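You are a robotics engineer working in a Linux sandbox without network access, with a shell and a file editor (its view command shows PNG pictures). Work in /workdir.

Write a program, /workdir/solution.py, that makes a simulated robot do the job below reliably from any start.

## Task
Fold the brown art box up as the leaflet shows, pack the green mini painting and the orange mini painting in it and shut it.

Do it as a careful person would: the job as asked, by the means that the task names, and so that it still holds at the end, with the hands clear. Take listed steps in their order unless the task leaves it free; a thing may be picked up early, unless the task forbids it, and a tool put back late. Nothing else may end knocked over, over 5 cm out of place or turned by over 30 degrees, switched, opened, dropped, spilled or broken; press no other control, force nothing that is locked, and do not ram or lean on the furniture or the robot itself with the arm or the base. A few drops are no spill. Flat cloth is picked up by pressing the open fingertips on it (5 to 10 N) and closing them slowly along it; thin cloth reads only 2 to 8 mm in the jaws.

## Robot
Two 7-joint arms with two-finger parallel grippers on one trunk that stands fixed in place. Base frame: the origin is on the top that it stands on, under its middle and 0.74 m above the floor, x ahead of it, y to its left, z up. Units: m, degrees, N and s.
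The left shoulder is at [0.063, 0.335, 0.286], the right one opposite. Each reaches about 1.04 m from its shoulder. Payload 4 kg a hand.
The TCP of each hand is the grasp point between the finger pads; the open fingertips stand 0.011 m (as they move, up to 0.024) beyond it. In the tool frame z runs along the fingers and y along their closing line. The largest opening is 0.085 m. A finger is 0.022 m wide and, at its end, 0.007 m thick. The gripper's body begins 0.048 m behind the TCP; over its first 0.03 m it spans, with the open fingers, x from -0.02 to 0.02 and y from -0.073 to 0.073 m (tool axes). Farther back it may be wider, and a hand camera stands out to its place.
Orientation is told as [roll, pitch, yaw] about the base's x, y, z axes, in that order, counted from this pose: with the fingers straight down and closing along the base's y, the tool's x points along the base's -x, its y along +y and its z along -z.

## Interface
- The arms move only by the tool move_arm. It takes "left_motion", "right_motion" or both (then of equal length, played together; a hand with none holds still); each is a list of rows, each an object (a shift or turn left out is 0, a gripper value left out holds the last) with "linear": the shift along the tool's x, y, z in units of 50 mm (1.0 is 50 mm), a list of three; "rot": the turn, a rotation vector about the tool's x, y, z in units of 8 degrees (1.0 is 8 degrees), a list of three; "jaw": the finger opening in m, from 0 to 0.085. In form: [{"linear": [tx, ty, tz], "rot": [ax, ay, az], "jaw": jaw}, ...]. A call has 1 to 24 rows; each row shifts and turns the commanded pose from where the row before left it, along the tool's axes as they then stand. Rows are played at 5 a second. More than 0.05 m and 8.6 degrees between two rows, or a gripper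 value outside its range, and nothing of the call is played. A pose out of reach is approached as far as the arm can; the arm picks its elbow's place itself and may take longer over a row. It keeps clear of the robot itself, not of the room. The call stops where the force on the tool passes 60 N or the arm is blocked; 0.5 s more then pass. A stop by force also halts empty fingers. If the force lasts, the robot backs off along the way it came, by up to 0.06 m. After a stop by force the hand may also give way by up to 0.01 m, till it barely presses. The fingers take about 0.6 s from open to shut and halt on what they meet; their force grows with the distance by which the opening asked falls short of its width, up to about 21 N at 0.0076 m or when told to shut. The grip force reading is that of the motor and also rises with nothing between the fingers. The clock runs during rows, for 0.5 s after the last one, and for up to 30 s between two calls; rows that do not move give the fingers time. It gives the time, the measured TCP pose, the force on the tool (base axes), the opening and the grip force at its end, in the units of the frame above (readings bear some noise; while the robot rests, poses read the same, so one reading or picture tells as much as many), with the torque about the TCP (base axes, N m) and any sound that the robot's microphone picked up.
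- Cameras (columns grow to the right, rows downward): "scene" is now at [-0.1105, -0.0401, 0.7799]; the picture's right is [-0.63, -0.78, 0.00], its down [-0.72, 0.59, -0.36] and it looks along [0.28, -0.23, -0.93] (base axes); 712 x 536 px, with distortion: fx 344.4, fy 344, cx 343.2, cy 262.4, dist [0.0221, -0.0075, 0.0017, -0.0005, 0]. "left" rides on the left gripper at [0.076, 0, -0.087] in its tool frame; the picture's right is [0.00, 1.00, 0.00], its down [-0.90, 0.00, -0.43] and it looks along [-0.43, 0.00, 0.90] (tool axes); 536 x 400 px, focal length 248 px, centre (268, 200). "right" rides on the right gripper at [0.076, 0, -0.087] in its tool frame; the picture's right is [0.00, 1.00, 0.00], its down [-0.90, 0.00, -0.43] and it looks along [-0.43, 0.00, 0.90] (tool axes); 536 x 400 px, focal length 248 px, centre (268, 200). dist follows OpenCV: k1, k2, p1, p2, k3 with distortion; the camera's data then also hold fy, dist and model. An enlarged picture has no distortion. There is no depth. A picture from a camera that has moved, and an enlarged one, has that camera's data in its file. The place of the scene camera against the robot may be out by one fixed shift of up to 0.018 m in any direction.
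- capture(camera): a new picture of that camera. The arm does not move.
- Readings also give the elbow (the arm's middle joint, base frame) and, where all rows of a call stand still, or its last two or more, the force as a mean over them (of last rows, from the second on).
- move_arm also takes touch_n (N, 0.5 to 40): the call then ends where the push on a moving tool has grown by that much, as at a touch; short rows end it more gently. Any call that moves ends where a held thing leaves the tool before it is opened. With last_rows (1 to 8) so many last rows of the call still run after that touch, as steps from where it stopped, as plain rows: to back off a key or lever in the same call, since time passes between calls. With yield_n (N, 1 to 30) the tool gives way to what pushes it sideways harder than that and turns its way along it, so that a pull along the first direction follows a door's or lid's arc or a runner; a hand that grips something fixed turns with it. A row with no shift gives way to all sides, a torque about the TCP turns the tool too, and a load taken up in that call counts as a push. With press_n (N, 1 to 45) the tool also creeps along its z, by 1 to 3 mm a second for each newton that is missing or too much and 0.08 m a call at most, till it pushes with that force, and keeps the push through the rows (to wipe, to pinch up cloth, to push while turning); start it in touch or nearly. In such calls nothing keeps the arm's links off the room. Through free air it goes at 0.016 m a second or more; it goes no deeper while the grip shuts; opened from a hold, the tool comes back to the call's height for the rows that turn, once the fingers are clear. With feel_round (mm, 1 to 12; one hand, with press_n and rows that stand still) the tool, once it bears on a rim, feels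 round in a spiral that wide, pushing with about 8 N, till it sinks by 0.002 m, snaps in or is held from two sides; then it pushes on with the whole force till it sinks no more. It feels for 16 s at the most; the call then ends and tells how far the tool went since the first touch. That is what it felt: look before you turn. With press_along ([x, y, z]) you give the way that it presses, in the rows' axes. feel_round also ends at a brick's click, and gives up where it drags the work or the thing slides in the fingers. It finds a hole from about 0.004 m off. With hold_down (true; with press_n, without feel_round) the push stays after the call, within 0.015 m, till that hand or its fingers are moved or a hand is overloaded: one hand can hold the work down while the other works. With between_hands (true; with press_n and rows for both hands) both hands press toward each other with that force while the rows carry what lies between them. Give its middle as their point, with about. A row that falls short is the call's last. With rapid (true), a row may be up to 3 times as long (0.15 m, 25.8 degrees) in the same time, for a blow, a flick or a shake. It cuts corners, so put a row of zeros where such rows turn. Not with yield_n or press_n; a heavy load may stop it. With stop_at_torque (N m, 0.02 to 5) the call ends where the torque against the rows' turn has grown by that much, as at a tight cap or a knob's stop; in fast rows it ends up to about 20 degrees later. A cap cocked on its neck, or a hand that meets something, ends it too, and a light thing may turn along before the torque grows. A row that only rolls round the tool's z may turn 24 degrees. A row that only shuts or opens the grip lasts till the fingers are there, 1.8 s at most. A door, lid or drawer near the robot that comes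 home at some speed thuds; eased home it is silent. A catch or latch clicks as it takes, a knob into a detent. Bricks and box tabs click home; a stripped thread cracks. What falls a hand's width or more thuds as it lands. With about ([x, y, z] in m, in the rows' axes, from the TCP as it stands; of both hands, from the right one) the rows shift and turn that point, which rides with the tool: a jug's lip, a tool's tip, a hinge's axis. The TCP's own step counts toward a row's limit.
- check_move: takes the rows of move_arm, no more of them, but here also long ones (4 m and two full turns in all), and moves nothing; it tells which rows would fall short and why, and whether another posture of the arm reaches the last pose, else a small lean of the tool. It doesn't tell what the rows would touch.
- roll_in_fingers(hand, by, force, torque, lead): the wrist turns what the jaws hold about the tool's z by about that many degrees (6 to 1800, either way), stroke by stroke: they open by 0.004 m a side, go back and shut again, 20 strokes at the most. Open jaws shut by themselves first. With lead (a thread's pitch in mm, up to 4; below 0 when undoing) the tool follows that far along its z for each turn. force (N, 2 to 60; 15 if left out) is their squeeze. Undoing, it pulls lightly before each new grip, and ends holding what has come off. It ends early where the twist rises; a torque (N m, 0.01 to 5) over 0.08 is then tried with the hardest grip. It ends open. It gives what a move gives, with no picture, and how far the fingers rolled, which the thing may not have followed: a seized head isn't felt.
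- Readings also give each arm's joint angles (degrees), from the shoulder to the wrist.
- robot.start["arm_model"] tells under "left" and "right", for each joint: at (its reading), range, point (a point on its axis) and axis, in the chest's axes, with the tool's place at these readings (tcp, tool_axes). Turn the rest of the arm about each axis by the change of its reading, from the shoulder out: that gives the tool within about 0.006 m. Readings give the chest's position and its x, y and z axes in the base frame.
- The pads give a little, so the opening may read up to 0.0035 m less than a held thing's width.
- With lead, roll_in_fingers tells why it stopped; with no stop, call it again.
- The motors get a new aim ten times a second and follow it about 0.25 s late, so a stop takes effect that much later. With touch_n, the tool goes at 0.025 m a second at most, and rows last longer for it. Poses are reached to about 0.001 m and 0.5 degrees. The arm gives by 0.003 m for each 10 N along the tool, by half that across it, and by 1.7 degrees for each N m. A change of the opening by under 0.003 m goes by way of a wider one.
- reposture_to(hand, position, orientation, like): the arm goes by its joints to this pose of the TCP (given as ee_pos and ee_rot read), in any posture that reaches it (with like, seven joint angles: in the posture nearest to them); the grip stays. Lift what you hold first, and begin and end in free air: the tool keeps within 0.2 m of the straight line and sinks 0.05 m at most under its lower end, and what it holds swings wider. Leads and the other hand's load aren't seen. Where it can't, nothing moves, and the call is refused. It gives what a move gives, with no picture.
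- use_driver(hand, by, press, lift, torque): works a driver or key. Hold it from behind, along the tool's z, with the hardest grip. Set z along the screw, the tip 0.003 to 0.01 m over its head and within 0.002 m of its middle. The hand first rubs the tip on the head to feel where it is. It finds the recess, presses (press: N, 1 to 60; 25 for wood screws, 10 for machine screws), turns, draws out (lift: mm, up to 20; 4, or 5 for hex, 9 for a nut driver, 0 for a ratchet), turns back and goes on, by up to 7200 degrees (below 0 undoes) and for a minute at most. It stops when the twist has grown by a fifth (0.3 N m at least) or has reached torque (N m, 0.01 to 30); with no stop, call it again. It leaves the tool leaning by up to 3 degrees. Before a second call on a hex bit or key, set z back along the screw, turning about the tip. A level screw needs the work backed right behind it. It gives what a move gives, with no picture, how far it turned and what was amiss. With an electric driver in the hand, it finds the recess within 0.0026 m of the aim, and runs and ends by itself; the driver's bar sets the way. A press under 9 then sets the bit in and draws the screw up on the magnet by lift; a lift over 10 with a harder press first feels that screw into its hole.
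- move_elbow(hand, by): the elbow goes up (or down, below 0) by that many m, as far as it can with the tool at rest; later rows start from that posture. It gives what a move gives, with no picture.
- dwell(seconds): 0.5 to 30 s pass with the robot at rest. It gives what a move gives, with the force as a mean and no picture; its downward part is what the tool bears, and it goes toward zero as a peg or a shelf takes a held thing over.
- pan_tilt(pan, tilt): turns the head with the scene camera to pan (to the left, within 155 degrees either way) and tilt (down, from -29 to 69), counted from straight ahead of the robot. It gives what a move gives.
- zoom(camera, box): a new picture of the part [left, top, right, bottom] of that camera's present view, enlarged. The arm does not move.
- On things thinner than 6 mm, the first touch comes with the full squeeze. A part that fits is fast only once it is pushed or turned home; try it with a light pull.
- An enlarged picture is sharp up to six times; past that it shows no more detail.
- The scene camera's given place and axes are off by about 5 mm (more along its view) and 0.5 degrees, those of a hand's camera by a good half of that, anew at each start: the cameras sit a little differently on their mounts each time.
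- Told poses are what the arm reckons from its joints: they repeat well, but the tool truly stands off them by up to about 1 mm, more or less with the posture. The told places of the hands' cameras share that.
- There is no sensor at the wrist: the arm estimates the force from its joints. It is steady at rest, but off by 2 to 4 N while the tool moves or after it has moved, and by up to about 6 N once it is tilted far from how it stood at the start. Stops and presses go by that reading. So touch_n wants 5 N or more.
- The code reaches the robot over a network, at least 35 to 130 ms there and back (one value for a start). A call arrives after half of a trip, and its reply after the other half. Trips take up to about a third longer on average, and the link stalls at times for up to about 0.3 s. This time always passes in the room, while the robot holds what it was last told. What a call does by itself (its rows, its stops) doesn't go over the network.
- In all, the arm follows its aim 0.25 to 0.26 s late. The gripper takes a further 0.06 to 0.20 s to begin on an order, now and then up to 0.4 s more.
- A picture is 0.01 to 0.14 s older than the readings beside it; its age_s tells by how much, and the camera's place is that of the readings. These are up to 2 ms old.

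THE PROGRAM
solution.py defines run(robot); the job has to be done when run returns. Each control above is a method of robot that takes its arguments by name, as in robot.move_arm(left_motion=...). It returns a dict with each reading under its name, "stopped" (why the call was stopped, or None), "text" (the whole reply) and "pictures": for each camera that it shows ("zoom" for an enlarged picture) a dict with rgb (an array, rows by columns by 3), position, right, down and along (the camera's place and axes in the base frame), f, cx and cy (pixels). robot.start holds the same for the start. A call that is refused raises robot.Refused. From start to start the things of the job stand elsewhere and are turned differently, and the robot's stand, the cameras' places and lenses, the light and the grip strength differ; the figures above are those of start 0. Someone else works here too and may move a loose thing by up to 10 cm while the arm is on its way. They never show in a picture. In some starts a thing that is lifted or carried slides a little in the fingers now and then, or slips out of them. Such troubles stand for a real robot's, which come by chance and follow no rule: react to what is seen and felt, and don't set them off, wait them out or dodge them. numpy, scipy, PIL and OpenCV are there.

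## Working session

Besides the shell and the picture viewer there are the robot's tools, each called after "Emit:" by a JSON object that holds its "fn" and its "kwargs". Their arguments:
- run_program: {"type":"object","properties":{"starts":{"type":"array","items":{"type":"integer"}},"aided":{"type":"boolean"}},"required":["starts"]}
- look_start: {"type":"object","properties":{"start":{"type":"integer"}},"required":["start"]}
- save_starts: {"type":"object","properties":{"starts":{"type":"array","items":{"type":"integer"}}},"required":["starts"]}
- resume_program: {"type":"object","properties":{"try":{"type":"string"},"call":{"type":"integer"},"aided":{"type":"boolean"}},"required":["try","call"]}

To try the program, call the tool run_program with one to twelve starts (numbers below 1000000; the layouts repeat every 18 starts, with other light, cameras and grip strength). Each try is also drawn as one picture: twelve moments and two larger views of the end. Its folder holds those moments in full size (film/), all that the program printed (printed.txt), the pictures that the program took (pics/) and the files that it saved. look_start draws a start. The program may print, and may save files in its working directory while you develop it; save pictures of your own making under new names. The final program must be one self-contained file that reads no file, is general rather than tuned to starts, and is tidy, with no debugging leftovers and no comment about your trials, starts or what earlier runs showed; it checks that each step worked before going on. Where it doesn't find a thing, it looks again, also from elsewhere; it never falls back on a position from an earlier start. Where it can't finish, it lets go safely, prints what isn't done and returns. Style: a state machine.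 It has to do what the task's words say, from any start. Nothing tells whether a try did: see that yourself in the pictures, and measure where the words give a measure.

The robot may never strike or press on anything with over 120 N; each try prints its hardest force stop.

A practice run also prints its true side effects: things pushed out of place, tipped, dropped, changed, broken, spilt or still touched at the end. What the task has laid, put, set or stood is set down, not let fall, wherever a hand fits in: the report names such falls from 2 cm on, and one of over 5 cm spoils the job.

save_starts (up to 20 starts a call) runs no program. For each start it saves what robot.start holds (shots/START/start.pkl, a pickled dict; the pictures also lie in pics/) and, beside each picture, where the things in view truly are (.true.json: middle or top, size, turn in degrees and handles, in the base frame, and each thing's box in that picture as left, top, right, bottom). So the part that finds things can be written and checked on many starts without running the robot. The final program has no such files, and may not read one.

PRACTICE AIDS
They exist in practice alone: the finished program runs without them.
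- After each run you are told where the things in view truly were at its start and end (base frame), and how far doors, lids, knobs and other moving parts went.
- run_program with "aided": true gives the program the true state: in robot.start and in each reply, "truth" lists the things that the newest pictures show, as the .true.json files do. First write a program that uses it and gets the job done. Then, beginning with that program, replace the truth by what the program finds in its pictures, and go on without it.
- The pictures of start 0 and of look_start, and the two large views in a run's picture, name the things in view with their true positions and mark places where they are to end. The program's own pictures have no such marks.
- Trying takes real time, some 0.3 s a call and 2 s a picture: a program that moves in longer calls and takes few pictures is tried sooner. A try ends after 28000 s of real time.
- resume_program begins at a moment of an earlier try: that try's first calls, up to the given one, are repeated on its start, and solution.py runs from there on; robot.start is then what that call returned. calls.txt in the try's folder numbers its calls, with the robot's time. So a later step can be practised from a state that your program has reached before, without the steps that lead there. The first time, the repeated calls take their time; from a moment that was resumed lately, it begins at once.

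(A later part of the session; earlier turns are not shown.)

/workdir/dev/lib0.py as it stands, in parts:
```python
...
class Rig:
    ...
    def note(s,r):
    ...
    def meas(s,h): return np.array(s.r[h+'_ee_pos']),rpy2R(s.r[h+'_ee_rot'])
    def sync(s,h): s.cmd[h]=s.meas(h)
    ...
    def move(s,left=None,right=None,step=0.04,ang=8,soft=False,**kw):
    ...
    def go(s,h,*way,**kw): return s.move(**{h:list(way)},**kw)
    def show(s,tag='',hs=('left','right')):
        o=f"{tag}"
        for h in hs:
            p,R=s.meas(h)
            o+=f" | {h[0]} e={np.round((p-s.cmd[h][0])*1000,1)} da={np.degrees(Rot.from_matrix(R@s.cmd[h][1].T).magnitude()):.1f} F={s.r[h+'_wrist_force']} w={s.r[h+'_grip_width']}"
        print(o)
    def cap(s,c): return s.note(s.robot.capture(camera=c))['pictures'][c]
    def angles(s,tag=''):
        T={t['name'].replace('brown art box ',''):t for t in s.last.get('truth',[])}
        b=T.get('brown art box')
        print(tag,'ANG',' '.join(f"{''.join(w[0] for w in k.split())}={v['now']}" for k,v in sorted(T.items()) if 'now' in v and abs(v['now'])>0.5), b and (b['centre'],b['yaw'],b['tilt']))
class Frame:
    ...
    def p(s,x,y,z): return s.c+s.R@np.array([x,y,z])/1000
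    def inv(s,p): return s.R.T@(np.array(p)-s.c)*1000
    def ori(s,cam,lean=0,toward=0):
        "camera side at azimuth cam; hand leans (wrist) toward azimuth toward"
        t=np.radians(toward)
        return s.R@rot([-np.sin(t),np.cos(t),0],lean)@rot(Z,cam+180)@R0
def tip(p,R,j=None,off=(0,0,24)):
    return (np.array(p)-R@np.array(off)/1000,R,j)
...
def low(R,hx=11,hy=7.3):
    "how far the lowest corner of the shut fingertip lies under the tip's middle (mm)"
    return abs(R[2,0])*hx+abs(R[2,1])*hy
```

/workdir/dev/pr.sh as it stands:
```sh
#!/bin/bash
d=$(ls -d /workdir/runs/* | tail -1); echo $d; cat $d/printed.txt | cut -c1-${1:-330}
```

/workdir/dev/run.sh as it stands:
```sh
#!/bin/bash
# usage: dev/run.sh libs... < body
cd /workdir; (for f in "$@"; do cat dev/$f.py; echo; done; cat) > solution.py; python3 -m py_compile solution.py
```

Emit:
{"fn": "resume_program", "kwargs": {"try": "005_start10", "call": 12, "aided": true}}

```text
start 10: the program ran to its end; ended at 45 s after 27 calls; force stops 0; side effects: art box is still touched; picture: runs/008_start10/film.png
truly, at the start (base frame, m): brown art box middle [0.206, -0.118, 0.002], turned 89.0 degrees; green mini painting middle [0.229, -0.307, 0.008], turned 177.0 degrees; brown art box inside top [0.204, -0.118, 0.003], turned 89.0 degrees; orange mini painting middle [0.141, 0.145, 0.008], turned 171.0 degrees; brown art box right front ear middle [0.298, -0.022, 0.002], turned to -0.0 degrees (shut 90.0, open 0.0); brown art box inner wall middle [0.344, -0.121, 0.002], turned to 0.0 degrees (shut 90.0, open 0.0); brown art box wall top middle [0.319, -0.12, 0.002], turned to -0.0 degrees (shut 90.0, open 0.0); brown art box front wall middle [0.294, -0.12, 0.002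], turned to -0.0 degrees (shut 90.0, open 0.0); brown art box right side middle [0.208, -0.02, 0.002], turned to 0.0 degrees (shut 90.0, open 0.0); brown art box left front ear middle [0.295, -0.218, 0.002], turned to -0.0 degrees (shut 90.0, open 0.0); brown art box left side middle [0.204, -0.216, 0.002], turned to 0.0 degrees (shut 90.0, open 0.0); brown art box right back ear middle [0.12, -0.019, 0.002], turned to 0.0 degrees (shut 90.0, open 0.0); brown art box back wall middle [0.118, -0.116, 0.002], turned to -0.0 degrees (shut 90.0, open 0.0); brown art box left back ear middle [0.117, -0.214, 0.002], turned to 0.0 degrees (shut 90.0, open 0.0); brown art box right lid wing middle [0.034, -0.027, 0.002], turned to 0.0 degrees (shut 90.0, open 0.0); brown art box lid middle [0.035, -0.115, 0.002], turned to -0.0 degrees (shut 90.0, open 0.0)
truly, at the end (base frame, m): brown art box middle [0.261, -0.128, 0.002], turned 90.0 degrees; green mini painting middle [0.229, -0.307, 0.008], turned 177.0 degrees; brown art box inside top [0.259, -0.128, 0.003], turned 90.0 degrees; orange mini painting middle [0.141, 0.145, 0.008], turned 171.0 degrees; brown art box right side middle [0.261, -0.03, 0.002], turned to 0.1 degrees (shut 90.0, open 0.0); brown art box left side middle [0.261, -0.226, 0.002], turned to 1.3 degrees (shut 90.0, open 0.0); brown art box front wall middle [0.349, -0.128, 0.002], turned to 0.2 degrees (shut 90.0, open 0.0); brown art box left front ear middle [0.351, -0.226, 0.002], turned to 0.0 degrees (shut 90.0, open 0.0); brown art box wall top middle [0.374, -0.128, 0.002], turned to 0.2 degrees (shut 90.0, open 0.0); brown art box right front ear middle [0.351, -0.03, 0.002], turned to 0.0 degrees (shut 90.0, open 0.0); brown art box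 right back ear middle [0.173, -0.03, 0.002], turned to 0.2 degrees (shut 90.0, open 0.0); brown art box inner wall middle [0.398, -0.128, 0.002], turned to 0.1 degrees (shut 90.0, open 0.0); brown art box back wall middle [0.172, -0.128, 0.002], turned to 0.0 degrees (shut 90.0, open 0.0); brown art box left back ear middle [0.173, -0.226, 0.002], turned to 0.3 degrees (shut 90.0, open 0.0); brown art box right lid wing middle [0.087, -0.04, 0.002], turned to 0.0 degrees (shut 90.0, open 0.0); brown art box lid middle [0.089, -0.128, 0.002], turned to -0.0 degrees (shut 90.0, open 0.0)
truly, parts that move: brown art box right front ear turns from 90 (shut) to 0 (open) degrees: -0 at the start, -0 to -0 on the way, 0 at the end; brown art box inner wall turns from 90 (shut) to 0 (open) degrees: 0 at the start, 0 to 0.1 on the way, 0.1 at the end; brown art box wall top turns from 90 (shut) to 0 (open) degrees: -0 at the start, -0 to 0.2 on the way, 0.2 at the end; brown art box front wall turns from 90 (shut) to 0 (open) degrees: -0 at the start, -0 to 0.2 on the way, 0.2 at the end; brown art box right side turns from 90 (shut) to 0 (open) degrees: 0 at the start, 0 to 8.9 on the way, 0.1 at the end; brown art box left front ear turns from 90 (shut) to 0 (open) degrees: -0 at the start, -0 to -0 on the way, 0 at the end; brown art box left side turns from 90 (shut) to 0 (open) degrees: 0 at the start, 0 to 2 on the way, 1.3 at the end; brown art box right back ear turns from 90 (shut) to 0 (open) degrees: 0 at the start, 0 to 0.2 on the way, 0.2 at the end
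[0.2, -0.7, 1.9] w=0.0
 | l e=[-0.5  0.4  0.2] da=0.1 F=[-1.7, 0.1, 0.4] w=0.0 | r e=[-0.4  0.3  1.3] da=0.3 F=[-1.2, -0.8, 4.3] w=0.0
4 | l e=[-0.2  0.3  0. ] da=0.2 F=[-2.2, -0.9, 0.3] w=0.0 | r e=[-0.4  0.3  1.3] da=0.3 F=[-1.2, -0.8, 4.3] w=0.0
2 | l e=[-0.2  0.2 -0.2] da=0.1 F=[-2.2, -0.2, 0.1] w=0.0 | r e=[-0.4  0.3  1.3] da=0.3 F=[-1.3, -0.9, 4.3] w=0.0
1 | l e=[-0.4  0.1 -0.2] da=0.1 F=[-1.8, 0.2, 0.0] w=0.0 | r e=[-0.4  0.3  1.3] da=0.3 F=[-1.3, -0.9, 4.4] w=0.0
0.5 | l e=[-0.4  0.1  0.3] da=0.1 F=[-1.9, 0.0, 0.1] w=0.0 | r e=[-0.4  0.3  1.3] da=0.3 F=[-1.1, -1.0, 4.3] w=0.0
132 | l e=[-0.4  0.   0.4] da=0.1 F=[-1.4, 0.5, 1.1] w=0.0 | r e=[-0.4  0.3  1.3] da=0.3 F=[-1.4, -0.8, 4.3] w=0.0
131 | l e=[-0.7  0.1  0.3] da=0.1 F=[-2.1, 1.5, 1.3] w=0.0 | r e=[-0.4  0.3  1.3] da=0.3 F=[-1.3, -0.8, 4.2] w=0.0
130 | l e=[-0.6  0.   0.3] da=0.1 F=[-2.9, 1.4, 1.2] w=0.0 | r e=[-0.4  0.3  1.3] da=0.3 F=[-1.4, -1.0, 4.3] w=0.0
129 | l e=[-0.6  0.8  0.2] da=0.1 F=[-2.6, 3.2, 2.1] w=0.0 | r e=[-0.4  0.3  1.3] da=0.3 F=[-1.3, -1.1, 4.5] w=0.0
128 | l e=[-1.   1.5  0. ] da=0.1 F=[-3.3, 3.5, 2.3] w=0.0 | r e=[-0.4  0.   1.3] da=0.3 F=[-1.4, -1.9, 4.8] w=0.0
(127.5, 3) | l e=[-0.9  1.6 -0.9] da=0.2 F=[-3.1, 3.1, 0.6] w=0.0 | r e=[-0.2 -0.1  1.1] da=0.3 F=[-1.1, -2.5, 5.0] w=0.0
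 ANG rs=2.0 ([0.261, -0.121, 0.002], 89.0, 0)
(127, 6) | l e=[-1.5  1.4 -1.1] da=0.3 F=[-1.8, 3.8, 0.1] w=0.0 | r e=[-0.2 -0.4  1.3] da=0.3 F=[-1.3, -2.4, 5.1] w=0.0
 ANG rs=3.6 ([0.261, -0.122, 0.002], 89.0, 0)
(125, 10) | l e=[-1.8  2.8 -1.2] da=0.4 F=[-1.5, 4.4, -0.6] w=0.0 | r e=[-0.2 -0.6  1.6] da=0.3 F=[-1.5, -2.9, 6.1] w=0.0
 ANG ls=1.2 rs=5.3 ([0.26, -0.122, 0.003], 89.0, 1)
(120, 16) | l e=[-1.   3.9 -1.5] da=0.6 F=[-2.2, 6.7, -0.8] w=0.0 | r e=[ 0.3 -1.4  2.3] da=0.2 F=[-1.4, -4.0, 6.7] w=0.0
 ANG ls=2.0 rs=8.9 ([0.261, -0.125, 0.004], 89.0, 2)
(110, 22) | l e=[-0.7  0.5  0.3] da=0.1 F=[-2.4, 0.9, 0.6] w=0.0 | r e=[ 0.5 -0.1  1.2] da=0.2 F=[-0.1, -2.2, 4.2] w=0.0
 ANG ls=1.3 ([0.261, -0.128, 0.002], 90.0, 0)
(100, 25) | l e=[-1.2 -0.1 -0.1] da=0.1 F=[-2.5, 0.8, 2.2] w=0.0 | r e=[0.5 0.  1.1] da=0.2 F=[0.1, -2.1, 4.3] w=0.0
 ANG ls=1.3 ([0.261, -0.128, 0.002], 90.0, 0)
(87.5, 25) | l e=[-0.8  0.  -0.5] da=0.1 F=[-1.8, 1.1, 1.4] w=0.0 | r e=[0.5 0.  1.1] da=0.2 F=[-0.1, -2.1, 4.3] w=0.0
 ANG ls=1.3 ([0.261, -0.128, 0.002], 90.0, 0)
 | l e=[-0.7  0.2  0.2] da=0.2 F=[-1.4, -0.5, 0.3] w=0.0 | r e=[0.5 0.  1.1] da=0.2 F=[-0.1, -1.8, 4.2] w=0.0
 ANG ls=1.3 ([0.261, -0.128, 0.002], 90.0, 0)
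```

```bash
cd /workdir; dev/pr.sh
```

```text
/workdir/runs/008_start10
 | l e=[-0.5  0.4 -0.1] da=0.2 F=[-2.0, 0.2, 0.1] w=0.0 | r e=[-0.2  0.6 -0.6] da=0.6 F=[0.2, -0.7, 1.9] w=0.0
 | l e=[-0.5  0.4  0.2] da=0.1 F=[-1.7, 0.1, 0.4] w=0.0 | r e=[-0.4  0.3  1.3] da=0.3 F=[-1.2, -0.8, 4.3] w=0.0
4 | l e=[-0.2  0.3  0. ] da=0.2 F=[-2.2, -0.9, 0.3] w=0.0 | r e=[-0.4  0.3  1.3] da=0.3 F=[-1.2, -0.8, 4.3] w=0.0
2 | l e=[-0.2  0.2 -0.2] da=0.1 F=[-2.2, -0.2, 0.1] w=0.0 | r e=[-0.4  0.3  1.3] da=0.3 F=[-1.3, -0.9, 4.3] w=0.0
1 | l e=[-0.4  0.1 -0.2] da=0.1 F=[-1.8, 0.2, 0.0] w=0.0 | r e=[-0.4  0.3  1.3] da=0.3 F=[-1.3, -0.9, 4.4] w=0.0
0.5 | l e=[-0.4  0.1  0.3] da=0.1 F=[-1.9, 0.0, 0.1] w=0.0 | r e=[-0.4  0.3  1.3] da=0.3 F=[-1.1, -1.0, 4.3] w=0.0
132 | l e=[-0.4  0.   0.4] da=0.1 F=[-1.4, 0.5, 1.1] w=0.0 | r e=[-0.4  0.3  1.3] da=0.3 F=[-1.4, -0.8, 4.3] w=0.0
131 | l e=[-0.7  0.1  0.3] da=0.1 F=[-2.1, 1.5, 1.3] w=0.0 | r e=[-0.4  0.3  1.3] da=0.3 F=[-1.3, -0.8, 4.2] w=0.0
130 | l e=[-0.6  0.   0.3] da=0.1 F=[-2.9, 1.4, 1.2] w=0.0 | r e=[-0.4  0.3  1.3] da=0.3 F=[-1.4, -1.0, 4.3] w=0.0
129 | l e=[-0.6  0.8  0.2] da=0.1 F=[-2.6, 3.2, 2.1] w=0.0 | r e=[-0.4  0.3  1.3] da=0.3 F=[-1.3, -1.1, 4.5] w=0.0
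128 | l e=[-1.   1.5  0. ] da=0.1 F=[-3.3, 3.5, 2.3] w=0.0 | r e=[-0.4  0.   1.3] da=0.3 F=[-1.4, -1.9, 4.8] w=0.0
(127.5, 3) | l e=[-0.9  1.6 -0.9] da=0.2 F=[-3.1, 3.1, 0.6] w=0.0 | r e=[-0.2 -0.1  1.1] da=0.3 F=[-1.1, -2.5, 5.0] w=0.0
 ANG rs=2.0 ([0.261, -0.121, 0.002], 89.0, 0)
(127, 6) | l e=[-1.5  1.4 -1.1] da=0.3 F=[-1.8, 3.8, 0.1] w=0.0 | r e=[-0.2 -0.4  1.3] da=0.3 F=[-1.3, -2.4, 5.1] w=0.0
 ANG rs=3.6 ([0.261, -0.122, 0.002], 89.0, 0)
(125, 10) | l e=[-1.8  2.8 -1.2] da=0.4 F=[-1.5, 4.4, -0.6] w=0.0 | r e=[-0.2 -0.6  1.6] da=0.3 F=[-1.5, -2.9, 6.1] w=0.0
 ANG ls=1.2 rs=5.3 ([0.26, -0.122, 0.003], 89.0, 1)
(120, 16) | l e=[-1.   3.9 -1.5] da=0.6 F=[-2.2, 6.7, -0.8] w=0.0 | r e=[ 0.3 -1.4  2.3] da=0.2 F=[-1.4, -4.0, 6.7] w=0.0
 ANG ls=2.0 rs=8.9 ([0.261, -0.125, 0.004], 89.0, 2)
(110, 22) | l e=[-0.7  0.5  0.3] da=0.1 F=[-2.4, 0.9, 0.6] w=0.0 | r e=[ 0.5 -0.1  1.2] da=0.2 F=[-0.1, -2.2, 4.2] w=0.0
 ANG ls=1.3 ([0.261, -0.128, 0.002], 90.0, 0)
(100, 25) | l e=[-1.2 -0.1 -0.1] da=0.1 F=[-2.5, 0.8, 2.2] w=0.0 | r e=[0.5 0.  1.1] da=0.2 F=[0.1, -2.1, 4.3] w=0.0
 ANG ls=1.3 ([0.261, -0.128, 0.002], 90.0, 0)
(87.5, 25) | l e=[-0.8  0.  -0.5] da=0.1 F=[-1.8, 1.1, 1.4] w=0.0 | r e=[0.5 0.  1.1] da=0.2 F=[-0.1, -2.1, 4.3] w=0.0
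 ANG ls=1.3 ([0.261, -0.128, 0.002], 90.0, 0)
 | l e=[-0.7  0.2  0.2] da=0.2 F=[-1.4, -0.5, 0.3] w=0.0 | r e=[0.5 0.  1.1] da=0.2 F=[-0.1, -1.8, 4.2] w=0.0
 ANG ls=1.3 ([0.261, -0.128, 0.002], 90.0, 0)
```

```bash
cd /workdir; cat >> dev/lib0.py <<'E'
def hold(g,h,n=20):
    R=g.cmd[h][1]
    r=g.note(g.robot.move_arm(**{h+'_motion':[{'linear':[0,0,0]}]*3},press_n=n,press_along=list(map(float,R.T@-Z)),hold_down=True))
    g.sync(h); return r
E
dev/run.sh lib0 <<'E'
def run(robot):
    g=Rig(robot); B=Frame([0.261,-0.120],-1.1)
    R=B.ori(-45,15,-45); L=B.ori(90); zr=3+low(R)
    g.move(right=[tip(B.p(20,-10,40),R,0.0),tip(B.p(20,-10,zr+2),R)],left=[tip(B.p(0,130,60),L,0.0),tip(B.p(0,136,10),L)]); g.show()
    hold(g,'right',25); g.show(); print(B.inv(g.meas('right')[0]+g.meas('right')[1][:,2]*.024),zr)
    g.go('left',tip(B.p(0,136,0.5),L),tip(B.p(0,129,0.5),L)); g.show()
    for y,z in((128.5,3),(128,6),(126,12),(120,20),(110,25),(100,25),(87.5,25)):
        g.go('left',tip(B.p(0,y,z),L)); g.show((y,z)); g.cap('left'); g.angles()
    g.go('left',tip(B.p(0,135,25),L),step=0.01); g.show(); g.cap('left'); g.angles()
    for y,z in((78,25),(72,25),(66,25),(60,25)):
        g.go('left',tip(B.p(0,y,z),L),step=0.01); g.show((y,z)); g.cap('left'); g.angles()
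        g.go('left',tip(B.p(0,135,25),L),step=0.01); g.cap('left'); g.angles()
    g.note(robot.dwell(seconds=10)); g.cap('left'); g.angles()
E
```

```text
(no output)
```

Emit:
{"fn": "resume_program", "kwargs": {"try": "005_start10", "call": 12, "aided": true}}

```text
start 10: the program ran to its end; ended at 67 s after 37 calls; force stops 0; side effects: art box is still touched; picture: runs/009_start10/film.png
truly, at the start (base frame, m): brown art box middle [0.206, -0.118, 0.002], turned 89.0 degrees; green mini painting middle [0.229, -0.307, 0.008], turned 177.0 degrees; brown art box inside top [0.204, -0.118, 0.003], turned 89.0 degrees; orange mini painting middle [0.141, 0.145, 0.008], turned 171.0 degrees; brown art box right front ear middle [0.298, -0.022, 0.002], turned to -0.0 degrees (shut 90.0, open 0.0); brown art box inner wall middle [0.344, -0.121, 0.002], turned to 0.0 degrees (shut 90.0, open 0.0); brown art box wall top middle [0.319, -0.12, 0.002], turned to -0.0 degrees (shut 90.0, open 0.0); brown art box front wall middle [0.294, -0.12, 0.002], turned to -0.0 degrees (shut 90.0, open 0.0); brown art box right side middle [0.208, -0.02, 0.002], turned to 0.0 degrees (shut 90.0, open 0.0); brown art box left front ear middle [0.295, -0.218, 0.002], turned to -0.0 degrees (shut 90.0, open 0.0); brown art box left side middle [0.204, -0.216, 0.002], turned to 0.0 degrees (shut 90.0, open 0.0); brown art box right back ear middle [0.12, -0.019, 0.002], turned to 0.0 degrees (shut 90.0, open 0.0); brown art box back wall middle [0.118, -0.116, 0.002], turned to -0.0 degrees (shut 90.0, open 0.0); brown art box left back ear middle [0.117, -0.214, 0.002], turned to 0.0 degrees (shut 90.0, open 0.0); brown art box right lid wing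 middle [0.034, -0.027, 0.002], turned to 0.0 degrees (shut 90.0, open 0.0); brown art box lid middle [0.035, -0.115, 0.002], turned to -0.0 degrees (shut 90.0, open 0.0)
truly, at the end (base frame, m): brown art box middle [0.261, -0.12, 0.002], turned 89.0 degrees; green mini painting middle [0.229, -0.307, 0.008], turned 177.0 degrees; brown art box inside top [0.259, -0.12, 0.003], turned 89.0 degrees; orange mini painting middle [0.141, 0.145, 0.008], turned 171.0 degrees; brown art box right side middle [0.263, -0.022, 0.002], turned to 0.4 degrees (shut 90.0, open 0.0); brown art box front wall middle [0.349, -0.122, 0.002], turned to 0.0 degrees (shut 90.0, open 0.0); brown art box left side middle [0.259, -0.219, 0.002], turned to 0.2 degrees (shut 90.0, open 0.0); brown art box wall top middle [0.374, -0.123, 0.002], turned to 0.2 degrees (shut 90.0, open 0.0); brown art box right back ear middle [0.175, -0.021, 0.002], turned to 0.2 degrees (shut 90.0, open 0.0); brown art box right front ear middle [0.353, -0.024, 0.002], turned to 0.0 degrees (shut 90.0, open 0.0); brown art box left front ear middle [0.349, -0.22, 0.002], turned to 0.0 degrees (shut 90.0, open 0.0); brown art box back wall middle [0.173, -0.118, 0.002], turned to 0.0 degrees (shut 90.0, open 0.0); brown art box inner wall middle [0.399, -0.123, 0.002], turned to 0.0 degrees (shut 90.0, open 0.0); brown art box left back ear middle [0.171, -0.216, 0.002], turned to 0.2 degrees (shut 90.0, open 0.0); brown art box right lid wing middle [0.089, -0.029, 0.002], turned to 0.0 degrees (shut 90.0, open 0.0); brown art box lid middle [0.09, -0.117, 0.002], turned to -0.0 degrees (shut 90.0, open 0.0)
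truly, parts that move: brown art box right front ear turns from 90 (shut) to 0 (open) degrees: -0 at the start, -0 to -0 on the way, 0 at the end; brown art box inner wall turns from 90 (shut) to 0 (open) degrees: 0 at the start, 0 to 0.1 on the way, 0 at the end; brown art box wall top turns from 90 (shut) to 0 (open) degrees: -0 at the start, -0 to 0.2 on the way, 0.2 at the end; brown art box front wall turns from 90 (shut) to 0 (open) degrees: -0 at the start, -0 to -0 on the way, 0 at the end; brown art box right side turns from 90 (shut) to 0 (open) degrees: 0 at the start, 0 to 5.3 on the way, 0.4 at the end; brown art box left front ear turns from 90 (shut) to 0 (open) degrees: -0 at the start, -0 to -0 on the way, 0 at the end; brown art box left side turns from 90 (shut) to 0 (open) degrees: 0 at the start, 0 to 0.2 on the way, 0.2 at the end; brown art box right back ear turns from 90 (shut) to 0 (open) degrees: 0 at the start, 0 to 0.2 on the way, 0.2 at the end
 | l e=[-0.6  0.2 -0.3] da=0.2 F=[-1.4, 0.9, 0.4] w=0.0 | r e=[-0.6  0.7 -0.9] da=0.5 F=[-0.7, -1.5, 1.2] w=0.0
 | l e=[-0.5  0.3  0.2] da=0.1 F=[-1.8, 0.1, 0.4] w=0.0 | r e=[0. 0. 0.] da=0.0 F=[-3.6, -3.3, 24.1] w=0.0
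[19.603  -9.4377  4.9962] 5.847009496127729
 | l e=[-0.7  0.9  0.2] da=0.1 F=[-0.9, 2.0, 1.5] w=0.0 | r e=[0.  0.1 0. ] da=0.0 F=[-3.6, -3.3, 24.1] w=0.0
(128.5, 3) | l e=[-0.7  1.3 -0.7] da=0.2 F=[-0.5, 3.0, -0.7] w=0.0 | r e=[0. 0. 0.] da=0.0 F=[-3.5, -3.4, 24.1] w=0.0
 ANG rs=2.0 ([0.261, -0.12, 0.002], 89.0, 0)
(128, 6) | l e=[-0.7  1.5 -0.7] da=0.2 F=[-0.5, 4.1, -0.8] w=0.0 | r e=[0. 0. 0.] da=0.0 F=[-3.6, -3.4, 24.0] w=0.0
 ANG rs=5.3 ([0.261, -0.12, 0.002], 89.0, 0)
(126, 12) | l e=[-0.2 -0.1  0.6] da=0.2 F=[-1.4, 1.1, 1.3] w=0.0 | r e=[0. 0. 0.] da=0.0 F=[-3.6, -3.4, 24.0] w=0.0
 ANG  ([0.261, -0.12, 0.002], 89.0, 0)
(120, 20) | l e=[-0.1  0.5  0.3] da=0.1 F=[-2.0, 1.7, 1.0] w=0.0 | r e=[0. 0. 0.] da=0.0 F=[-3.7, -3.3, 24.1] w=0.0
 ANG  ([0.261, -0.12, 0.002], 89.0, 0)
(110, 25) | l e=[-0.6  0.2  0.7] da=0.1 F=[-2.3, 1.2, 0.9] w=0.0 | r e=[0. 0. 0.] da=0.0 F=[-3.6, -3.3, 24.1] w=0.0
 ANG  ([0.261, -0.12, 0.002], 89.0, 0)
(100, 25) | l e=[-0.7  0.2  0.6] da=0.1 F=[-2.0, 0.8, 2.5] w=0.0 | r e=[0. 0. 0.] da=0.0 F=[-3.7, -3.4, 24.2] w=0.0
 ANG  ([0.261, -0.12, 0.002], 89.0, 0)
(87.5, 25) | l e=[-0.6  0.  -0.9] da=0.1 F=[-1.6, -0.8, 2.4] w=0.0 | r e=[0.  0.1 0. ] da=0.0 F=[-3.7, -3.4, 24.2] w=0.0
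 ANG  ([0.261, -0.12, 0.002], 89.0, 0)
 | l e=[-0.5  0.2  0.2] da=0.2 F=[-1.2, 0.0, 0.9] w=0.0 | r e=[0.  0.1 0. ] da=0.1 F=[-3.7, -3.2, 24.2] w=0.0
 ANG  ([0.261, -0.12, 0.002], 89.0, 0)
(78, 25) | l e=[-0.3  0.1  0.5] da=0.1 F=[-0.6, 0.1, 1.0] w=0.0 | r e=[0.1 0.1 0. ] da=0.1 F=[-3.6, -3.2, 24.2] w=0.0
 ANG  ([0.261, -0.12, 0.002], 89.0, 0)
 ANG  ([0.261, -0.12, 0.002], 89.0, 0)
(72, 25) | l e=[-0.5  0.2  0.1] da=0.1 F=[-1.4, 0.1, 0.4] w=0.0 | r e=[0.1 0.1 0. ] da=0.1 F=[-3.6, -2.9, 24.1] w=0.0
 ANG  ([0.261, -0.12, 0.002], 89.0, 0)
 ANG  ([0.261, -0.12, 0.002], 89.0, 0)
(66, 25) | l e=[-0.7  1.9  0. ] da=0.4 F=[-0.6, 4.8, 2.3] w=0.0 | r e=[ 0.1 -0.2  0. ] da=0.8 F=[-4.0, -4.1, 22.5] w=0.0
 ANG  ([0.261, -0.12, 0.002], 89.0, 0)
 ANG  ([0.261, -0.12, 0.002], 89.0, 0)
(60, 25) | l e=[-0.8  4.5  0. ] da=1.1 F=[-3.1, 10.2, 4.4] w=0.0 | r e=[ 0.1 -0.7 -0.1] da=1.7 F=[-3.4, -6.2, 26.5] w=0.0
 ANG  ([0.261, -0.12, 0.002], 89.0, 0)
 ANG  ([0.261, -0.12, 0.002], 89.0, 0)
 ANG  ([0.261, -0.12, 0.002], 89.0, 0)
```

```bash
cd /workdir; dev/pr.sh | head -22
```

```text
/workdir/runs/009_start10
 | l e=[-0.6  0.2 -0.3] da=0.2 F=[-1.4, 0.9, 0.4] w=0.0 | r e=[-0.6  0.7 -0.9] da=0.5 F=[-0.7, -1.5, 1.2] w=0.0
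 | l e=[-0.5  0.3  0.2] da=0.1 F=[-1.8, 0.1, 0.4] w=0.0 | r e=[0. 0. 0.] da=0.0 F=[-3.6, -3.3, 24.1] w=0.0
[19.603  -9.4377  4.9962] 5.847009496127729
 | l e=[-0.7  0.9  0.2] da=0.1 F=[-0.9, 2.0, 1.5] w=0.0 | r e=[0.  0.1 0. ] da=0.0 F=[-3.6, -3.3, 24.1] w=0.0
(128.5, 3) | l e=[-0.7  1.3 -0.7] da=0.2 F=[-0.5, 3.0, -0.7] w=0.0 | r e=[0. 0. 0.] da=0.0 F=[-3.5, -3.4, 24.1] w=0.0
 ANG rs=2.0 ([0.261, -0.12, 0.002], 89.0, 0)
(128, 6) | l e=[-0.7  1.5 -0.7] da=0.2 F=[-0.5, 4.1, -0.8] w=0.0 | r e=[0. 0. 0.] da=0.0 F=[-3.6, -3.4, 24.0] w=0.0
 ANG rs=5.3 ([0.261, -0.12, 0.002], 89.0, 0)
(126, 12) | l e=[-0.2 -0.1  0.6] da=0.2 F=[-1.4, 1.1, 1.3] w=0.0 | r e=[0. 0. 0.] da=0.0 F=[-3.6, -3.4, 24.0] w=0.0
 ANG  ([0.261, -0.12, 0.002], 89.0, 0)
(120, 20) | l e=[-0.1  0.5  0.3] da=0.1 F=[-2.0, 1.7, 1.0] w=0.0 | r e=[0. 0. 0.] da=0.0 F=[-3.7, -3.3, 24.1] w=0.0
 ANG  ([0.261, -0.12, 0.002], 89.0, 0)
(110, 25) | l e=[-0.6  0.2  0.7] da=0.1 F=[-2.3, 1.2, 0.9] w=0.0 | r e=[0. 0. 0.] da=0.0 F=[-3.6, -3.3, 24.1] w=0.0
 ANG  ([0.261, -0.12, 0.002], 89.0, 0)
(100, 25) | l e=[-0.7  0.2  0.6] da=0.1 F=[-2.0, 0.8, 2.5] w=0.0 | r e=[0. 0. 0.] da=0.0 F=[-3.7, -3.4, 24.2] w=0.0
 ANG  ([0.261, -0.12, 0.002], 89.0, 0)
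(87.5, 25) | l e=[-0.6  0.  -0.9] da=0.1 F=[-1.6, -0.8, 2.4] w=0.0 | r e=[0.  0.1 0. ] da=0.0 F=[-3.7, -3.4, 24.2] w=0.0
 ANG  ([0.261, -0.12, 0.002], 89.0, 0)
 | l e=[-0.5  0.2  0.2] da=0.2 F=[-1.2, 0.0, 0.9] w=0.0 | r e=[0.  0.1 0. ] da=0.1 F=[-3.7, -3.2, 24.2] w=0.0
 ANG  ([0.261, -0.12, 0.002], 89.0, 0)
(78, 25) | l e=[-0.3  0.1  0.5] da=0.1 F=[-0.6, 0.1, 1.0] w=0.0 | r e=[0.1 0.1 0. ] da=0.1 F=[-3.6, -3.2, 24.2] w=0.0
```

```bash
cd /workdir; dev/run.sh lib0 <<'E'
def run(robot):
    g=Rig(robot); B=Frame([0.261,-0.120],-1.1)
    R=B.ori(-60,15,-60); L=B.ori(90); zr=3+low(R)
    g.move(right=[tip(B.p(20,-25,40),R,0.0),tip(B.p(20,-25,zr+2),R)],left=[tip(B.p(0,130,60),L,0.0),tip(B.p(0,136,10),L)])
    hold(g,'right',30); g.show()
    g.go('left',tip(B.p(0,136,-0.5),L),tip(B.p(0,125,-0.5),L),step=0.005); g.show()
    arc=lambda a,r:tip(B.p(0,76.5+11+r*np.cos(np.radians(a)),r*np.sin(np.radians(a))-0.5),L)
    for aa in((5,10),(15,20),(25,30),(35,40),(45,50),(55,60),(65,70),(80,90)):
        g.go('left',*[arc(a,37) for a in aa]); g.show(aa); g.cap('left'); g.angles()
    g.go('left',tip(B.p(0,135,25),L),step=0.01); g.show(); g.cap('left'); g.angles()
E
```

```text
(no output)
```

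Emit:
{"fn": "resume_program", "kwargs": {"try": "005_start10", "call": 12, "aided": true}}

```text
start 10: the program ran to its end; ended at 43 s after 21 calls; force stops 0; side effects: art box is still touched; picture: runs/010_start10/film.png
truly, at the start (base frame, m): brown art box middle [0.206, -0.118, 0.002], turned 89.0 degrees; green mini painting middle [0.229, -0.307, 0.008], turned 177.0 degrees; brown art box inside top [0.204, -0.118, 0.003], turned 89.0 degrees; orange mini painting middle [0.141, 0.145, 0.008], turned 171.0 degrees; brown art box right front ear middle [0.298, -0.022, 0.002], turned to -0.0 degrees (shut 90.0, open 0.0); brown art box inner wall middle [0.344, -0.121, 0.002], turned to 0.0 degrees (shut 90.0, open 0.0); brown art box wall top middle [0.319, -0.12, 0.002], turned to -0.0 degrees (shut 90.0, open 0.0); brown art box front wall middle [0.294, -0.12, 0.002], turned to -0.0 degrees (shut 90.0, open 0.0); brown art box right side middle [0.208, -0.02, 0.002], turned to 0.0 degrees (shut 90.0, open 0.0); brown art box left front ear middle [0.295, -0.218, 0.002], turned to -0.0 degrees (shut 90.0, open 0.0); brown art box left side middle [0.204, -0.216, 0.002], turned to 0.0 degrees (shut 90.0, open 0.0); brown art box right back ear middle [0.12, -0.019, 0.002], turned to 0.0 degrees (shut 90.0, open 0.0); brown art box back wall middle [0.118, -0.116, 0.002], turned to -0.0 degrees (shut 90.0, open 0.0); brown art box left back ear middle [0.117, -0.214, 0.002], turned to 0.0 degrees (shut 90.0, open 0.0); brown art box right lid wing middle [0.034, -0.027, 0.002], turned to 0.0 degrees (shut 90.0, open 0.0); brown art box lid middle [0.035, -0.115, 0.002], turned to -0.0 degrees (shut 90.0, open 0.0)
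truly, at the end (base frame, m): brown art box middle [0.261, -0.121, 0.002], turned 89.0 degrees; green mini painting middle [0.229, -0.307, 0.008], turned 177.0 degrees; brown art box inside top [0.259, -0.121, 0.003], turned 89.0 degrees; orange mini painting middle [0.141, 0.145, 0.008], turned 171.0 degrees; brown art box right side middle [0.262, -0.029, 0.016], turned to 42.5 degrees (shut 90.0, open 0.0); brown art box front wall middle [0.349, -0.123, 0.002], turned to 0.0 degrees (shut 90.0, open 0.0); brown art box left side middle [0.259, -0.219, 0.002], turned to 0.2 degrees (shut 90.0, open 0.0); brown art box wall top middle [0.374, -0.123, 0.002], turned to 0.2 degrees (shut 90.0, open 0.0); brown art box left front ear middle [0.349, -0.221, 0.002], turned to 0.0 degrees (shut 90.0, open 0.0); brown art box right back ear middle [0.175, -0.027, 0.016], turned to 0.2 degrees (shut 90.0, open 0.0); brown art box right front ear middle [0.352, -0.03, 0.016], turned to 0.0 degrees (shut 90.0, open 0.0); brown art box back wall middle [0.172, -0.12, 0.002], turned to 0.1 degrees (shut 90.0, open 0.0); brown art box inner wall middle [0.398, -0.123, 0.002], turned to 0.1 degrees (shut 90.0, open 0.0); brown art box left back ear middle [0.171, -0.218, 0.002], turned to 0.2 degrees (shut 90.0, open 0.0); brown art box right lid wing middle [0.088, -0.03, 0.002], turned to 0.0 degrees (shut 90.0, open 0.0); brown art box lid middle [0.089, -0.118, 0.002], turned to -0.0 degrees (shut 90.0, open 0.0)
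truly, parts that move: brown art box right front ear turns from 90 (shut) to 0 (open) degrees: -0 at the start, -0 to -0 on the way, 0 at the end; brown art box inner wall turns from 90 (shut) to 0 (open) degrees: 0 at the start, 0 to 0.1 on the way, 0.1 at the end; brown art box wall top turns from 90 (shut) to 0 (open) degrees: -0 at the start, -0 to 0.2 on the way, 0.2 at the end; brown art box front wall turns from 90 (shut) to 0 (open) degrees: -0 at the start, -0 to -0 on the way, 0 at the end; brown art box right side turns from 90 (shut) to 0 (open) degrees: 0 at the start, 0 to 88.4 on the way, 42.5 at the end; brown art box left front ear turns from 90 (shut) to 0 (open) degrees: -0 at the start, -0 to -0 on the way, 0 at the end; brown art box left side turns from 90 (shut) to 0 (open) degrees: 0 at the start, 0 to 0.2 on the way, 0.2 at the end; brown art box right back ear turns from 90 (shut) to 0 (open) degrees: 0 at the start, 0 to 0.2 on the way, 0.2 at the end
 | l e=[-0.6  0.3  0.3] da=0.2 F=[-1.6, 0.3, 0.6] w=0.0 | r e=[0. 0. 0.] da=0.0 F=[-4.3, -2.1, 28.0] w=0.0
 | l e=[-0.2  4.8  0.6] da=0.5 F=[-0.5, 9.4, 5.0] w=0.0 | r e=[0. 0. 0.] da=0.0 F=[-4.6, -2.2, 30.9] w=0.0
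(5, 10) | l e=[-0.6  5.5 -2. ] da=0.8 F=[0.0, 8.4, -0.6] w=0.0 | r e=[ 0.  -0.1  0. ] da=0.1 F=[-4.6, -2.5, 30.9] w=0.0
 ANG rs=5.3 ([0.261, -0.121, 0.002], 89.0, 0)
(15, 20) | l e=[-0.6  5.9 -2.3] da=0.9 F=[-1.1, 8.0, -0.3] w=0.0 | r e=[ 0.  -0.2  0. ] da=0.1 F=[-4.6, -2.7, 31.3] w=0.0
 ANG rs=13.1 ([0.261, -0.121, 0.002], 89.0, 0)
(25, 30) | l e=[-0.7  6.8 -2.1] da=1.0 F=[-1.9, 10.8, 0.9] w=0.0 | r e=[ 0.  -0.2  0. ] da=0.1 F=[-4.6, -2.8, 30.8] w=0.0
 ANG rs=21.6 ([0.261, -0.121, 0.002], 89.0, 0)
(35, 40) | l e=[-0.8  7.6 -0.9] da=1.1 F=[-1.0, 12.0, 4.4] w=0.0 | r e=[ 0.  -0.4  0. ] da=0.1 F=[-4.5, -3.1, 31.1] w=0.0
 ANG rs=31.0 ([0.261, -0.121, 0.002], 89.0, 0)
(45, 50) | l e=[-0.8  8.3 -0.3] da=1.1 F=[-1.2, 12.8, 6.8] w=0.0 | r e=[ 0.  -0.5  0. ] da=0.1 F=[-4.5, -3.3, 31.1] w=0.0
 ANG rs=39.5 ([0.261, -0.121, 0.002], 89.0, 0)
(55, 60) | l e=[-0.6  5.   1.6] da=0.6 F=[-0.8, 8.5, 6.4] w=0.0 | r e=[ 0.  -0.4  0. ] da=0.1 F=[-4.4, -3.2, 31.0] w=0.0
 ANG rs=58.2 ([0.261, -0.121, 0.002], 89.0, 0)
(65, 70) | l e=[-0.8  1.8  0.3] da=0.4 F=[-0.3, 4.4, 3.2] w=0.0 | r e=[ 0.  -0.4  0. ] da=0.1 F=[-4.7, -3.2, 30.9] w=0.0
 ANG rs=70.0 ([0.261, -0.121, 0.002], 89.0, 0)
(80, 90) | l e=[-0.6  1.4 -0.3] da=0.3 F=[-0.5, 3.0, 2.3] w=0.0 | r e=[ 0.  -0.4  0. ] da=0.1 F=[-4.5, -3.2, 30.8] w=0.0
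 ANG rs=88.4 ([0.261, -0.121, 0.002], 89.0, 0)
 | l e=[-0.3  0.2  0.3] da=0.3 F=[-1.4, 0.3, 1.7] w=0.0 | r e=[ 0.  -0.4  0. ] da=0.1 F=[-4.4, -3.3, 31.1] w=0.0
 ANG rs=42.5 ([0.261, -0.121, 0.002], 89.0, 0)
```

```bash
cd /workdir; dev/run.sh lib0 <<'E'
def run(robot):
    g=Rig(robot); B=Frame([0.261,-0.121],-1.1)
    L=B.ori(90,15,90)
    lead=lambda y,z: tip(B.p(0,y,z),L,None,(-11,0,24))
    arc=lambda a,r:lead(76.5+r*np.cos(np.radians(a)),1.5+r*np.sin(np.radians(a)))
    g.note(robot.dwell(seconds=10)); g.cap('left'); g.angles('dwell')
    g.go('left',lead(125,25))
    for a in(60,88,110,125,140,155,170):
        g.go('left',*[arc(b,33) for b in list(range(40,a,10))+[a]]); g.show(a,['left']); g.cap('left'); g.angles()
        g.go('left',*[arc(b,33) for b in list(range(40,a,10))[::-1]]); g.cap('left'); g.angles('   back')
    g.note(robot.dwell(seconds=20)); g.cap('left'); g.angles('dwell')
E
```

```text
(no output)
```

Emit:
{"fn": "resume_program", "kwargs": {"try": "010_start10", "call": 33, "aided": true}}

```text
start 10: the program ran to its end; ended at 109 s after 33 calls; force stops 0; side effects: art box is still touched; picture: runs/011_start10/film.png
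truly, at the start (base frame, m): brown art box middle [0.206, -0.118, 0.002], turned 89.0 degrees; green mini painting middle [0.229, -0.307, 0.008], turned 177.0 degrees; brown art box inside top [0.204, -0.118, 0.003], turned 89.0 degrees; orange mini painting middle [0.141, 0.145, 0.008], turned 171.0 degrees; brown art box right front ear middle [0.298, -0.022, 0.002], turned to -0.0 degrees (shut 90.0, open 0.0); brown art box inner wall middle [0.344, -0.121, 0.002], turned to 0.0 degrees (shut 90.0, open 0.0); brown art box wall top middle [0.319, -0.12, 0.002], turned to -0.0 degrees (shut 90.0, open 0.0); brown art box front wall middle [0.294, -0.12, 0.002], turned to -0.0 degrees (shut 90.0, open 0.0); brown art box right side middle [0.208, -0.02, 0.002], turned to 0.0 degrees (shut 90.0, open 0.0); brown art box left front ear middle [0.295, -0.218, 0.002], turned to -0.0 degrees (shut 90.0, open 0.0); brown art box left side middle [0.204, -0.216, 0.002], turned to 0.0 degrees (shut 90.0, open 0.0); brown art box right back ear middle [0.12, -0.019, 0.002], turned to 0.0 degrees (shut 90.0, open 0.0); brown art box back wall middle [0.118, -0.116, 0.002], turned to -0.0 degrees (shut 90.0, open 0.0); brown art box left back ear middle [0.117, -0.214, 0.002], turned to 0.0 degrees (shut 90.0, open 0.0); brown art box right lid wing middle [0.034, -0.027, 0.002], turned to 0.0 degrees (shut 90.0, open 0.0); brown art box lid middle [0.035, -0.115, 0.002], turned to -0.0 degrees (shut 90.0, open 0.0)
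truly, at the end (base frame, m): brown art box middle [0.261, -0.121, 0.002], turned 89.0 degrees; green mini painting middle [0.229, -0.307, 0.008], turned 177.0 degrees; brown art box inside top [0.259, -0.121, 0.003], turned 89.0 degrees; orange mini painting middle [0.141, 0.145, 0.008], turned 171.0 degrees; brown art box right side middle [0.262, -0.042, 0.023], turned to 83.1 degrees (shut 90.0, open 0.0); brown art box front wall middle [0.349, -0.122, 0.002], turned to 0.0 degrees (shut 90.0, open 0.0); brown art box left side middle [0.26, -0.219, 0.002], turned to 0.2 degrees (shut 90.0, open 0.0); brown art box right back ear middle [0.179, -0.027, 0.021], turned to -33.3 degrees (shut 90.0, open 0.0); brown art box right front ear middle [0.348, -0.029, 0.021], turned to -33.2 degrees (shut 90.0, open 0.0); brown art box wall top middle [0.374, -0.123, 0.002], turned to 0.2 degrees (shut 90.0, open 0.0); brown art box left front ear middle [0.35, -0.22, 0.002], turned to 0.0 degrees (shut 90.0, open 0.0); brown art box back wall middle [0.173, -0.12, 0.002], turned to 0.1 degrees (shut 90.0, open 0.0); brown art box inner wall middle [0.399, -0.123, 0.002], turned to 0.0 degrees (shut 90.0, open 0.0); brown art box left back ear middle [0.172, -0.218, 0.002], turned to 0.3 degrees (shut 90.0, open 0.0); brown art box right lid wing middle [0.088, -0.03, 0.002], turned to 0.0 degrees (shut 90.0, open 0.0); brown art box lid middle [0.09, -0.118, 0.002], turned to -0.1 degrees (shut 90.0, open 0.0)
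truly, parts that move: brown art box right front ear turns from 90 (shut) to 0 (open) degrees: -0 at the start, -43.5 to -0 on the way, -33.2 at the end; brown art box inner wall turns from 90 (shut) to 0 (open) degrees: 0 at the start, 0 to 0.1 on the way, 0 at the end; brown art box wall top turns from 90 (shut) to 0 (open) degrees: -0 at the start, -0 to 0.2 on the way, 0.2 at the end; brown art box front wall turns from 90 (shut) to 0 (open) degrees: -0 at the start, -0 to -0 on the way, 0 at the end; brown art box right side turns from 90 (shut) to 0 (open) degrees: 0 at the start, 0 to 152 on the way, 83.1 at the end; brown art box left front ear turns from 90 (shut) to 0 (open) degrees: -0 at the start, -0 to -0 on the way, 0 at the end; brown art box left side turns from 90 (shut) to 0 (open) degrees: 0 at the start, 0 to 0.2 on the way, 0.2 at the end; brown art box right back ear turns from 90 (shut) to 0 (open) degrees: 0 at the start, -43.4 to 0.2 on the way, -33.3 at the end
dwell ANG rs=42.5 ([0.261, -0.121, 0.002], 89.0, 0)
60 | l e=[-0.6  0.3 -0.3] da=0.5 F=[0.3, 2.3, -1.7] w=0.0
 ANG rs=64.9 ([0.261, -0.121, 0.002], 89.0, 0)
   back ANG rs=51.0 ([0.261, -0.121, 0.002], 89.0, 0)
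88 | l e=[-0.7  0.6 -0.2] da=0.7 F=[-0.6, 3.9, 1.8] w=0.0
 ANG rs=88.6 ([0.261, -0.121, 0.002], 89.0, 0)
   back ANG rs=50.3 ([0.261, -0.121, 0.002], 89.0, 0)
110 | l e=[-0.1  0.6  0.5] da=0.5 F=[-1.4, 4.1, 0.0] w=0.0
 ANG rs=110.9 ([0.261, -0.121, 0.002], 89.0, 0)
   back ANG rs=54.5 ([0.261, -0.121, 0.002], 89.0, 0)
125 | l e=[-0.3  0.5  0.4] da=0.5 F=[-0.2, 3.5, 0.9] w=0.0
 ANG rs=125.7 ([0.261, -0.121, 0.002], 89.0, 0)
   back ANG rs=63.3 ([0.261, -0.121, 0.002], 89.0, 0)
140 | l e=[-0.   1.6  2.1] da=0.5 F=[-0.6, 6.3, 6.4] w=0.0
 ANG rbe=-5.0 rfe=-5.0 rs=137.5 ([0.261, -0.121, 0.001], 89.0, 0)
   back ANG rbe=-1.0 rfe=-0.9 rs=69.8 ([0.261, -0.121, 0.002], 89.0, 0)
155 | l e=[-0.2  3.3  6. ] da=0.5 F=[-1.2, 11.5, 16.6] w=0.0
 ANG rbe=-21.0 rfe=-21.0 rs=145.0 ([0.261, -0.121, 0.001], 89.0, 0)
   back ANG rbe=-9.3 rfe=-9.3 rs=76.8 ([0.261, -0.121, 0.002], 89.0, 0)
170 | l e=[ 0.   3.7 10.8] da=0.5 F=[-3.2, 14.9, 26.4] w=0.0
 ANG rbe=-43.4 rfe=-43.5 rs=152.0 ([0.261, -0.121, 0.001], 89.0, 0)
   back ANG rbe=-33.3 rfe=-33.3 rs=83.1 ([0.261, -0.121, 0.002], 89.0, 0)
dwell ANG rbe=-33.3 rfe=-33.2 rs=83.1 ([0.261, -0.121, 0.002], 89.0, 0)
```

```bash
cd /workdir; dev/run.sh lib0 <<'E'
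def run(robot):
    g=Rig(robot); B=Frame([0,0],0)
    R=B.ori(-90); L=B.ori(90,64.5,90)
    g.move(right=[([0.42,-0.2,0.15],R,0.0)],left=[([0.42,0.12,0.20],L,0.085)]); g.show()
    for cam,j in((-90,0.0),(0,0.0),(0,0.085),(0,0.04)):
        g.go('right',([0.42,-0.2,0.15],B.ori(cam),j)); g.note(robot.dwell(seconds=1)); g.show()
        g.note(robot.zoom(camera='left',box=[170,60,366,290]))
E
```

```text
(no output)
```

Emit:
{"fn": "resume_program", "kwargs": {"try": "005_start10", "call": 12}}

```text
start 10: the program ran to its end; ended at 44 s after 13 calls; force stops 0; side effects: none; picture: runs/012_start10/film.png
truly, at the start (base frame, m): brown art box middle [0.206, -0.118, 0.002], turned 89.0 degrees; green mini painting middle [0.229, -0.307, 0.008], turned 177.0 degrees; brown art box inside top [0.204, -0.118, 0.003], turned 89.0 degrees; orange mini painting middle [0.141, 0.145, 0.008], turned 171.0 degrees; brown art box right front ear middle [0.298, -0.022, 0.002], turned to -0.0 degrees (shut 90.0, open 0.0); brown art box inner wall middle [0.344, -0.121, 0.002], turned to 0.0 degrees (shut 90.0, open 0.0); brown art box wall top middle [0.319, -0.12, 0.002], turned to -0.0 degrees (shut 90.0, open 0.0); brown art box front wall middle [0.294, -0.12, 0.002], turned to -0.0 degrees (shut 90.0, open 0.0); brown art box right side middle [0.208, -0.02, 0.002], turned to 0.0 degrees (shut 90.0, open 0.0); brown art box left front ear middle [0.295, -0.218, 0.002], turned to -0.0 degrees (shut 90.0, open 0.0); brown art box left side middle [0.204, -0.216, 0.002], turned to 0.0 degrees (shut 90.0, open 0.0); brown art box right back ear middle [0.12, -0.019, 0.002], turned to 0.0 degrees (shut 90.0, open 0.0); brown art box back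 wall middle [0.118, -0.116, 0.002], turned to -0.0 degrees (shut 90.0, open 0.0); brown art box left back ear middle [0.117, -0.214, 0.002], turned to 0.0 degrees (shut 90.0, open 0.0); brown art box right lid wing middle [0.034, -0.027, 0.002], turned to 0.0 degrees (shut 90.0, open 0.0); brown art box lid middle [0.035, -0.115, 0.002], turned to -0.0 degrees (shut 90.0, open 0.0)
truly, at the end (base frame, m): brown art box middle [0.261, -0.12, 0.002], turned 89.0 degrees; green mini painting middle [0.229, -0.307, 0.008], turned 177.0 degrees; brown art box inside top [0.259, -0.12, 0.003], turned 89.0 degrees; orange mini painting middle [0.141, 0.145, 0.008], turned 171.0 degrees; brown art box left front ear middle [0.349, -0.22, 0.002], turned to 0.0 degrees (shut 90.0, open 0.0); brown art box inner wall middle [0.398, -0.123, 0.002], turned to 0.1 degrees (shut 90.0, open 0.0); brown art box wall top middle [0.374, -0.123, 0.002], turned to 0.2 degrees (shut 90.0, open 0.0); brown art box front wall middle [0.349, -0.122, 0.002], turned to -0.0 degrees (shut 90.0, open 0.0); brown art box left side middle [0.259, -0.219, 0.002], turned to 0.2 degrees (shut 90.0, open 0.0); brown art box right front ear middle [0.353, -0.024, 0.002], turned to 0.0 degrees (shut 90.0, open 0.0); brown art box right side middle [0.263, -0.022, 0.002], turned to 0.3 degrees (shut 90.0, open 0.0); brown art box left back ear middle [0.171, -0.216, 0.002], turned to 0.2 degrees (shut 90.0, open 0.0); brown art box back wall middle [0.172, -0.118, 0.002], turned to 0.0 degrees (shut 90.0, open 0.0); brown art box right back ear middle [0.175, -0.021, 0.002], turned to 0.2 degrees (shut 90.0, open 0.0); yellow t-shirt middle [0.244, 0.363, 0.022], its own corners (two of the hem,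 then the upper outer ends) [[0.294, 0.386, 0.003], [0.24, 0.357, 0.002], [0.212, 0.425, 0.001], [0.288, 0.248, 0.002]], the middle of its top edge [0.199, 0.328, 0.002], 22% lying open; brown art box left lid wing middle [0.085, -0.205, 0.002], turned to 0.1 degrees (shut 90.0, open 0.0)
truly, parts that move: brown art box right front ear turns from 90 (shut) to 0 (open) degrees: -0 at the start, -0 to -0 on the way, 0 at the end; brown art box inner wall turns from 90 (shut) to 0 (open) degrees: 0 at the start, 0 to 0.1 on the way, 0.1 at the end; brown art box wall top turns from 90 (shut) to 0 (open) degrees: -0 at the start, -0 to 0.2 on the way, 0.2 at the end; brown art box front wall turns from 90 (shut) to 0 (open) degrees: -0 at the start, -0 to -0 on the way, -0 at the end; brown art box right side turns from 90 (shut) to 0 (open) degrees: 0 at the start, 0 to 0.3 on the way, 0.3 at the end; brown art box left front ear turns from 90 (shut) to 0 (open) degrees: -0 at the start, -0 to -0 on the way, 0 at the end; brown art box left side turns from 90 (shut) to 0 (open) degrees: 0 at the start, 0 to 0.2 on the way, 0.2 at the end; brown art box right back ear turns from 90 (shut) to 0 (open) degrees: 0 at the start, 0 to 0.2 on the way, 0.2 at the end
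 | l e=[ 0.3 -0.1  0.1] da=0.4 F=[-1.0, -1.1, 1.1] w=0.0853 | r e=[ 0.8  0.7 -1. ] da=0.3 F=[-2.0, -2.2, 0.8] w=0.0
 | l e=[-0.2 -0.6 -0.1] da=0.4 F=[-1.1, -1.7, 0.6] w=0.0853 | r e=[ 0.8  0.7 -1.1] da=0.3 F=[-2.0, -2.5, 0.8] w=0.0
  >>> 1.74 times; it has an f, cx and cy of its own 
 | l e=[-0.2 -0.6 -0.1] da=0.4 F=[-1.8, -1.6, 1.0] w=0.0853 | r e=[ 1.   0.4 -0.9] da=0.3 F=[-0.3, -0.6, 1.4] w=0.0
  >>> 1.74 times; it has an f, cx and cy of its own 
 | l e=[-0.2 -0.6  0. ] da=0.4 F=[-1.7, -2.0, 1.0] w=0.0853 | r e=[ 0.9  0.7 -1. ] da=0.3 F=[-0.3, 0.1, 1.3] w=0.0847
  >>> 1.74 times; it has an f, cx and cy of its own 
 | l e=[-0.2 -0.6  0. ] da=0.4 F=[-1.8, -2.0, 1.1] w=0.0853 | r e=[ 0.9  0.6 -1.1] da=0.3 F=[-0.3, 0.1, 1.3] w=0.04
  >>> 1.74 times; it has an f, cx and cy of its own
```

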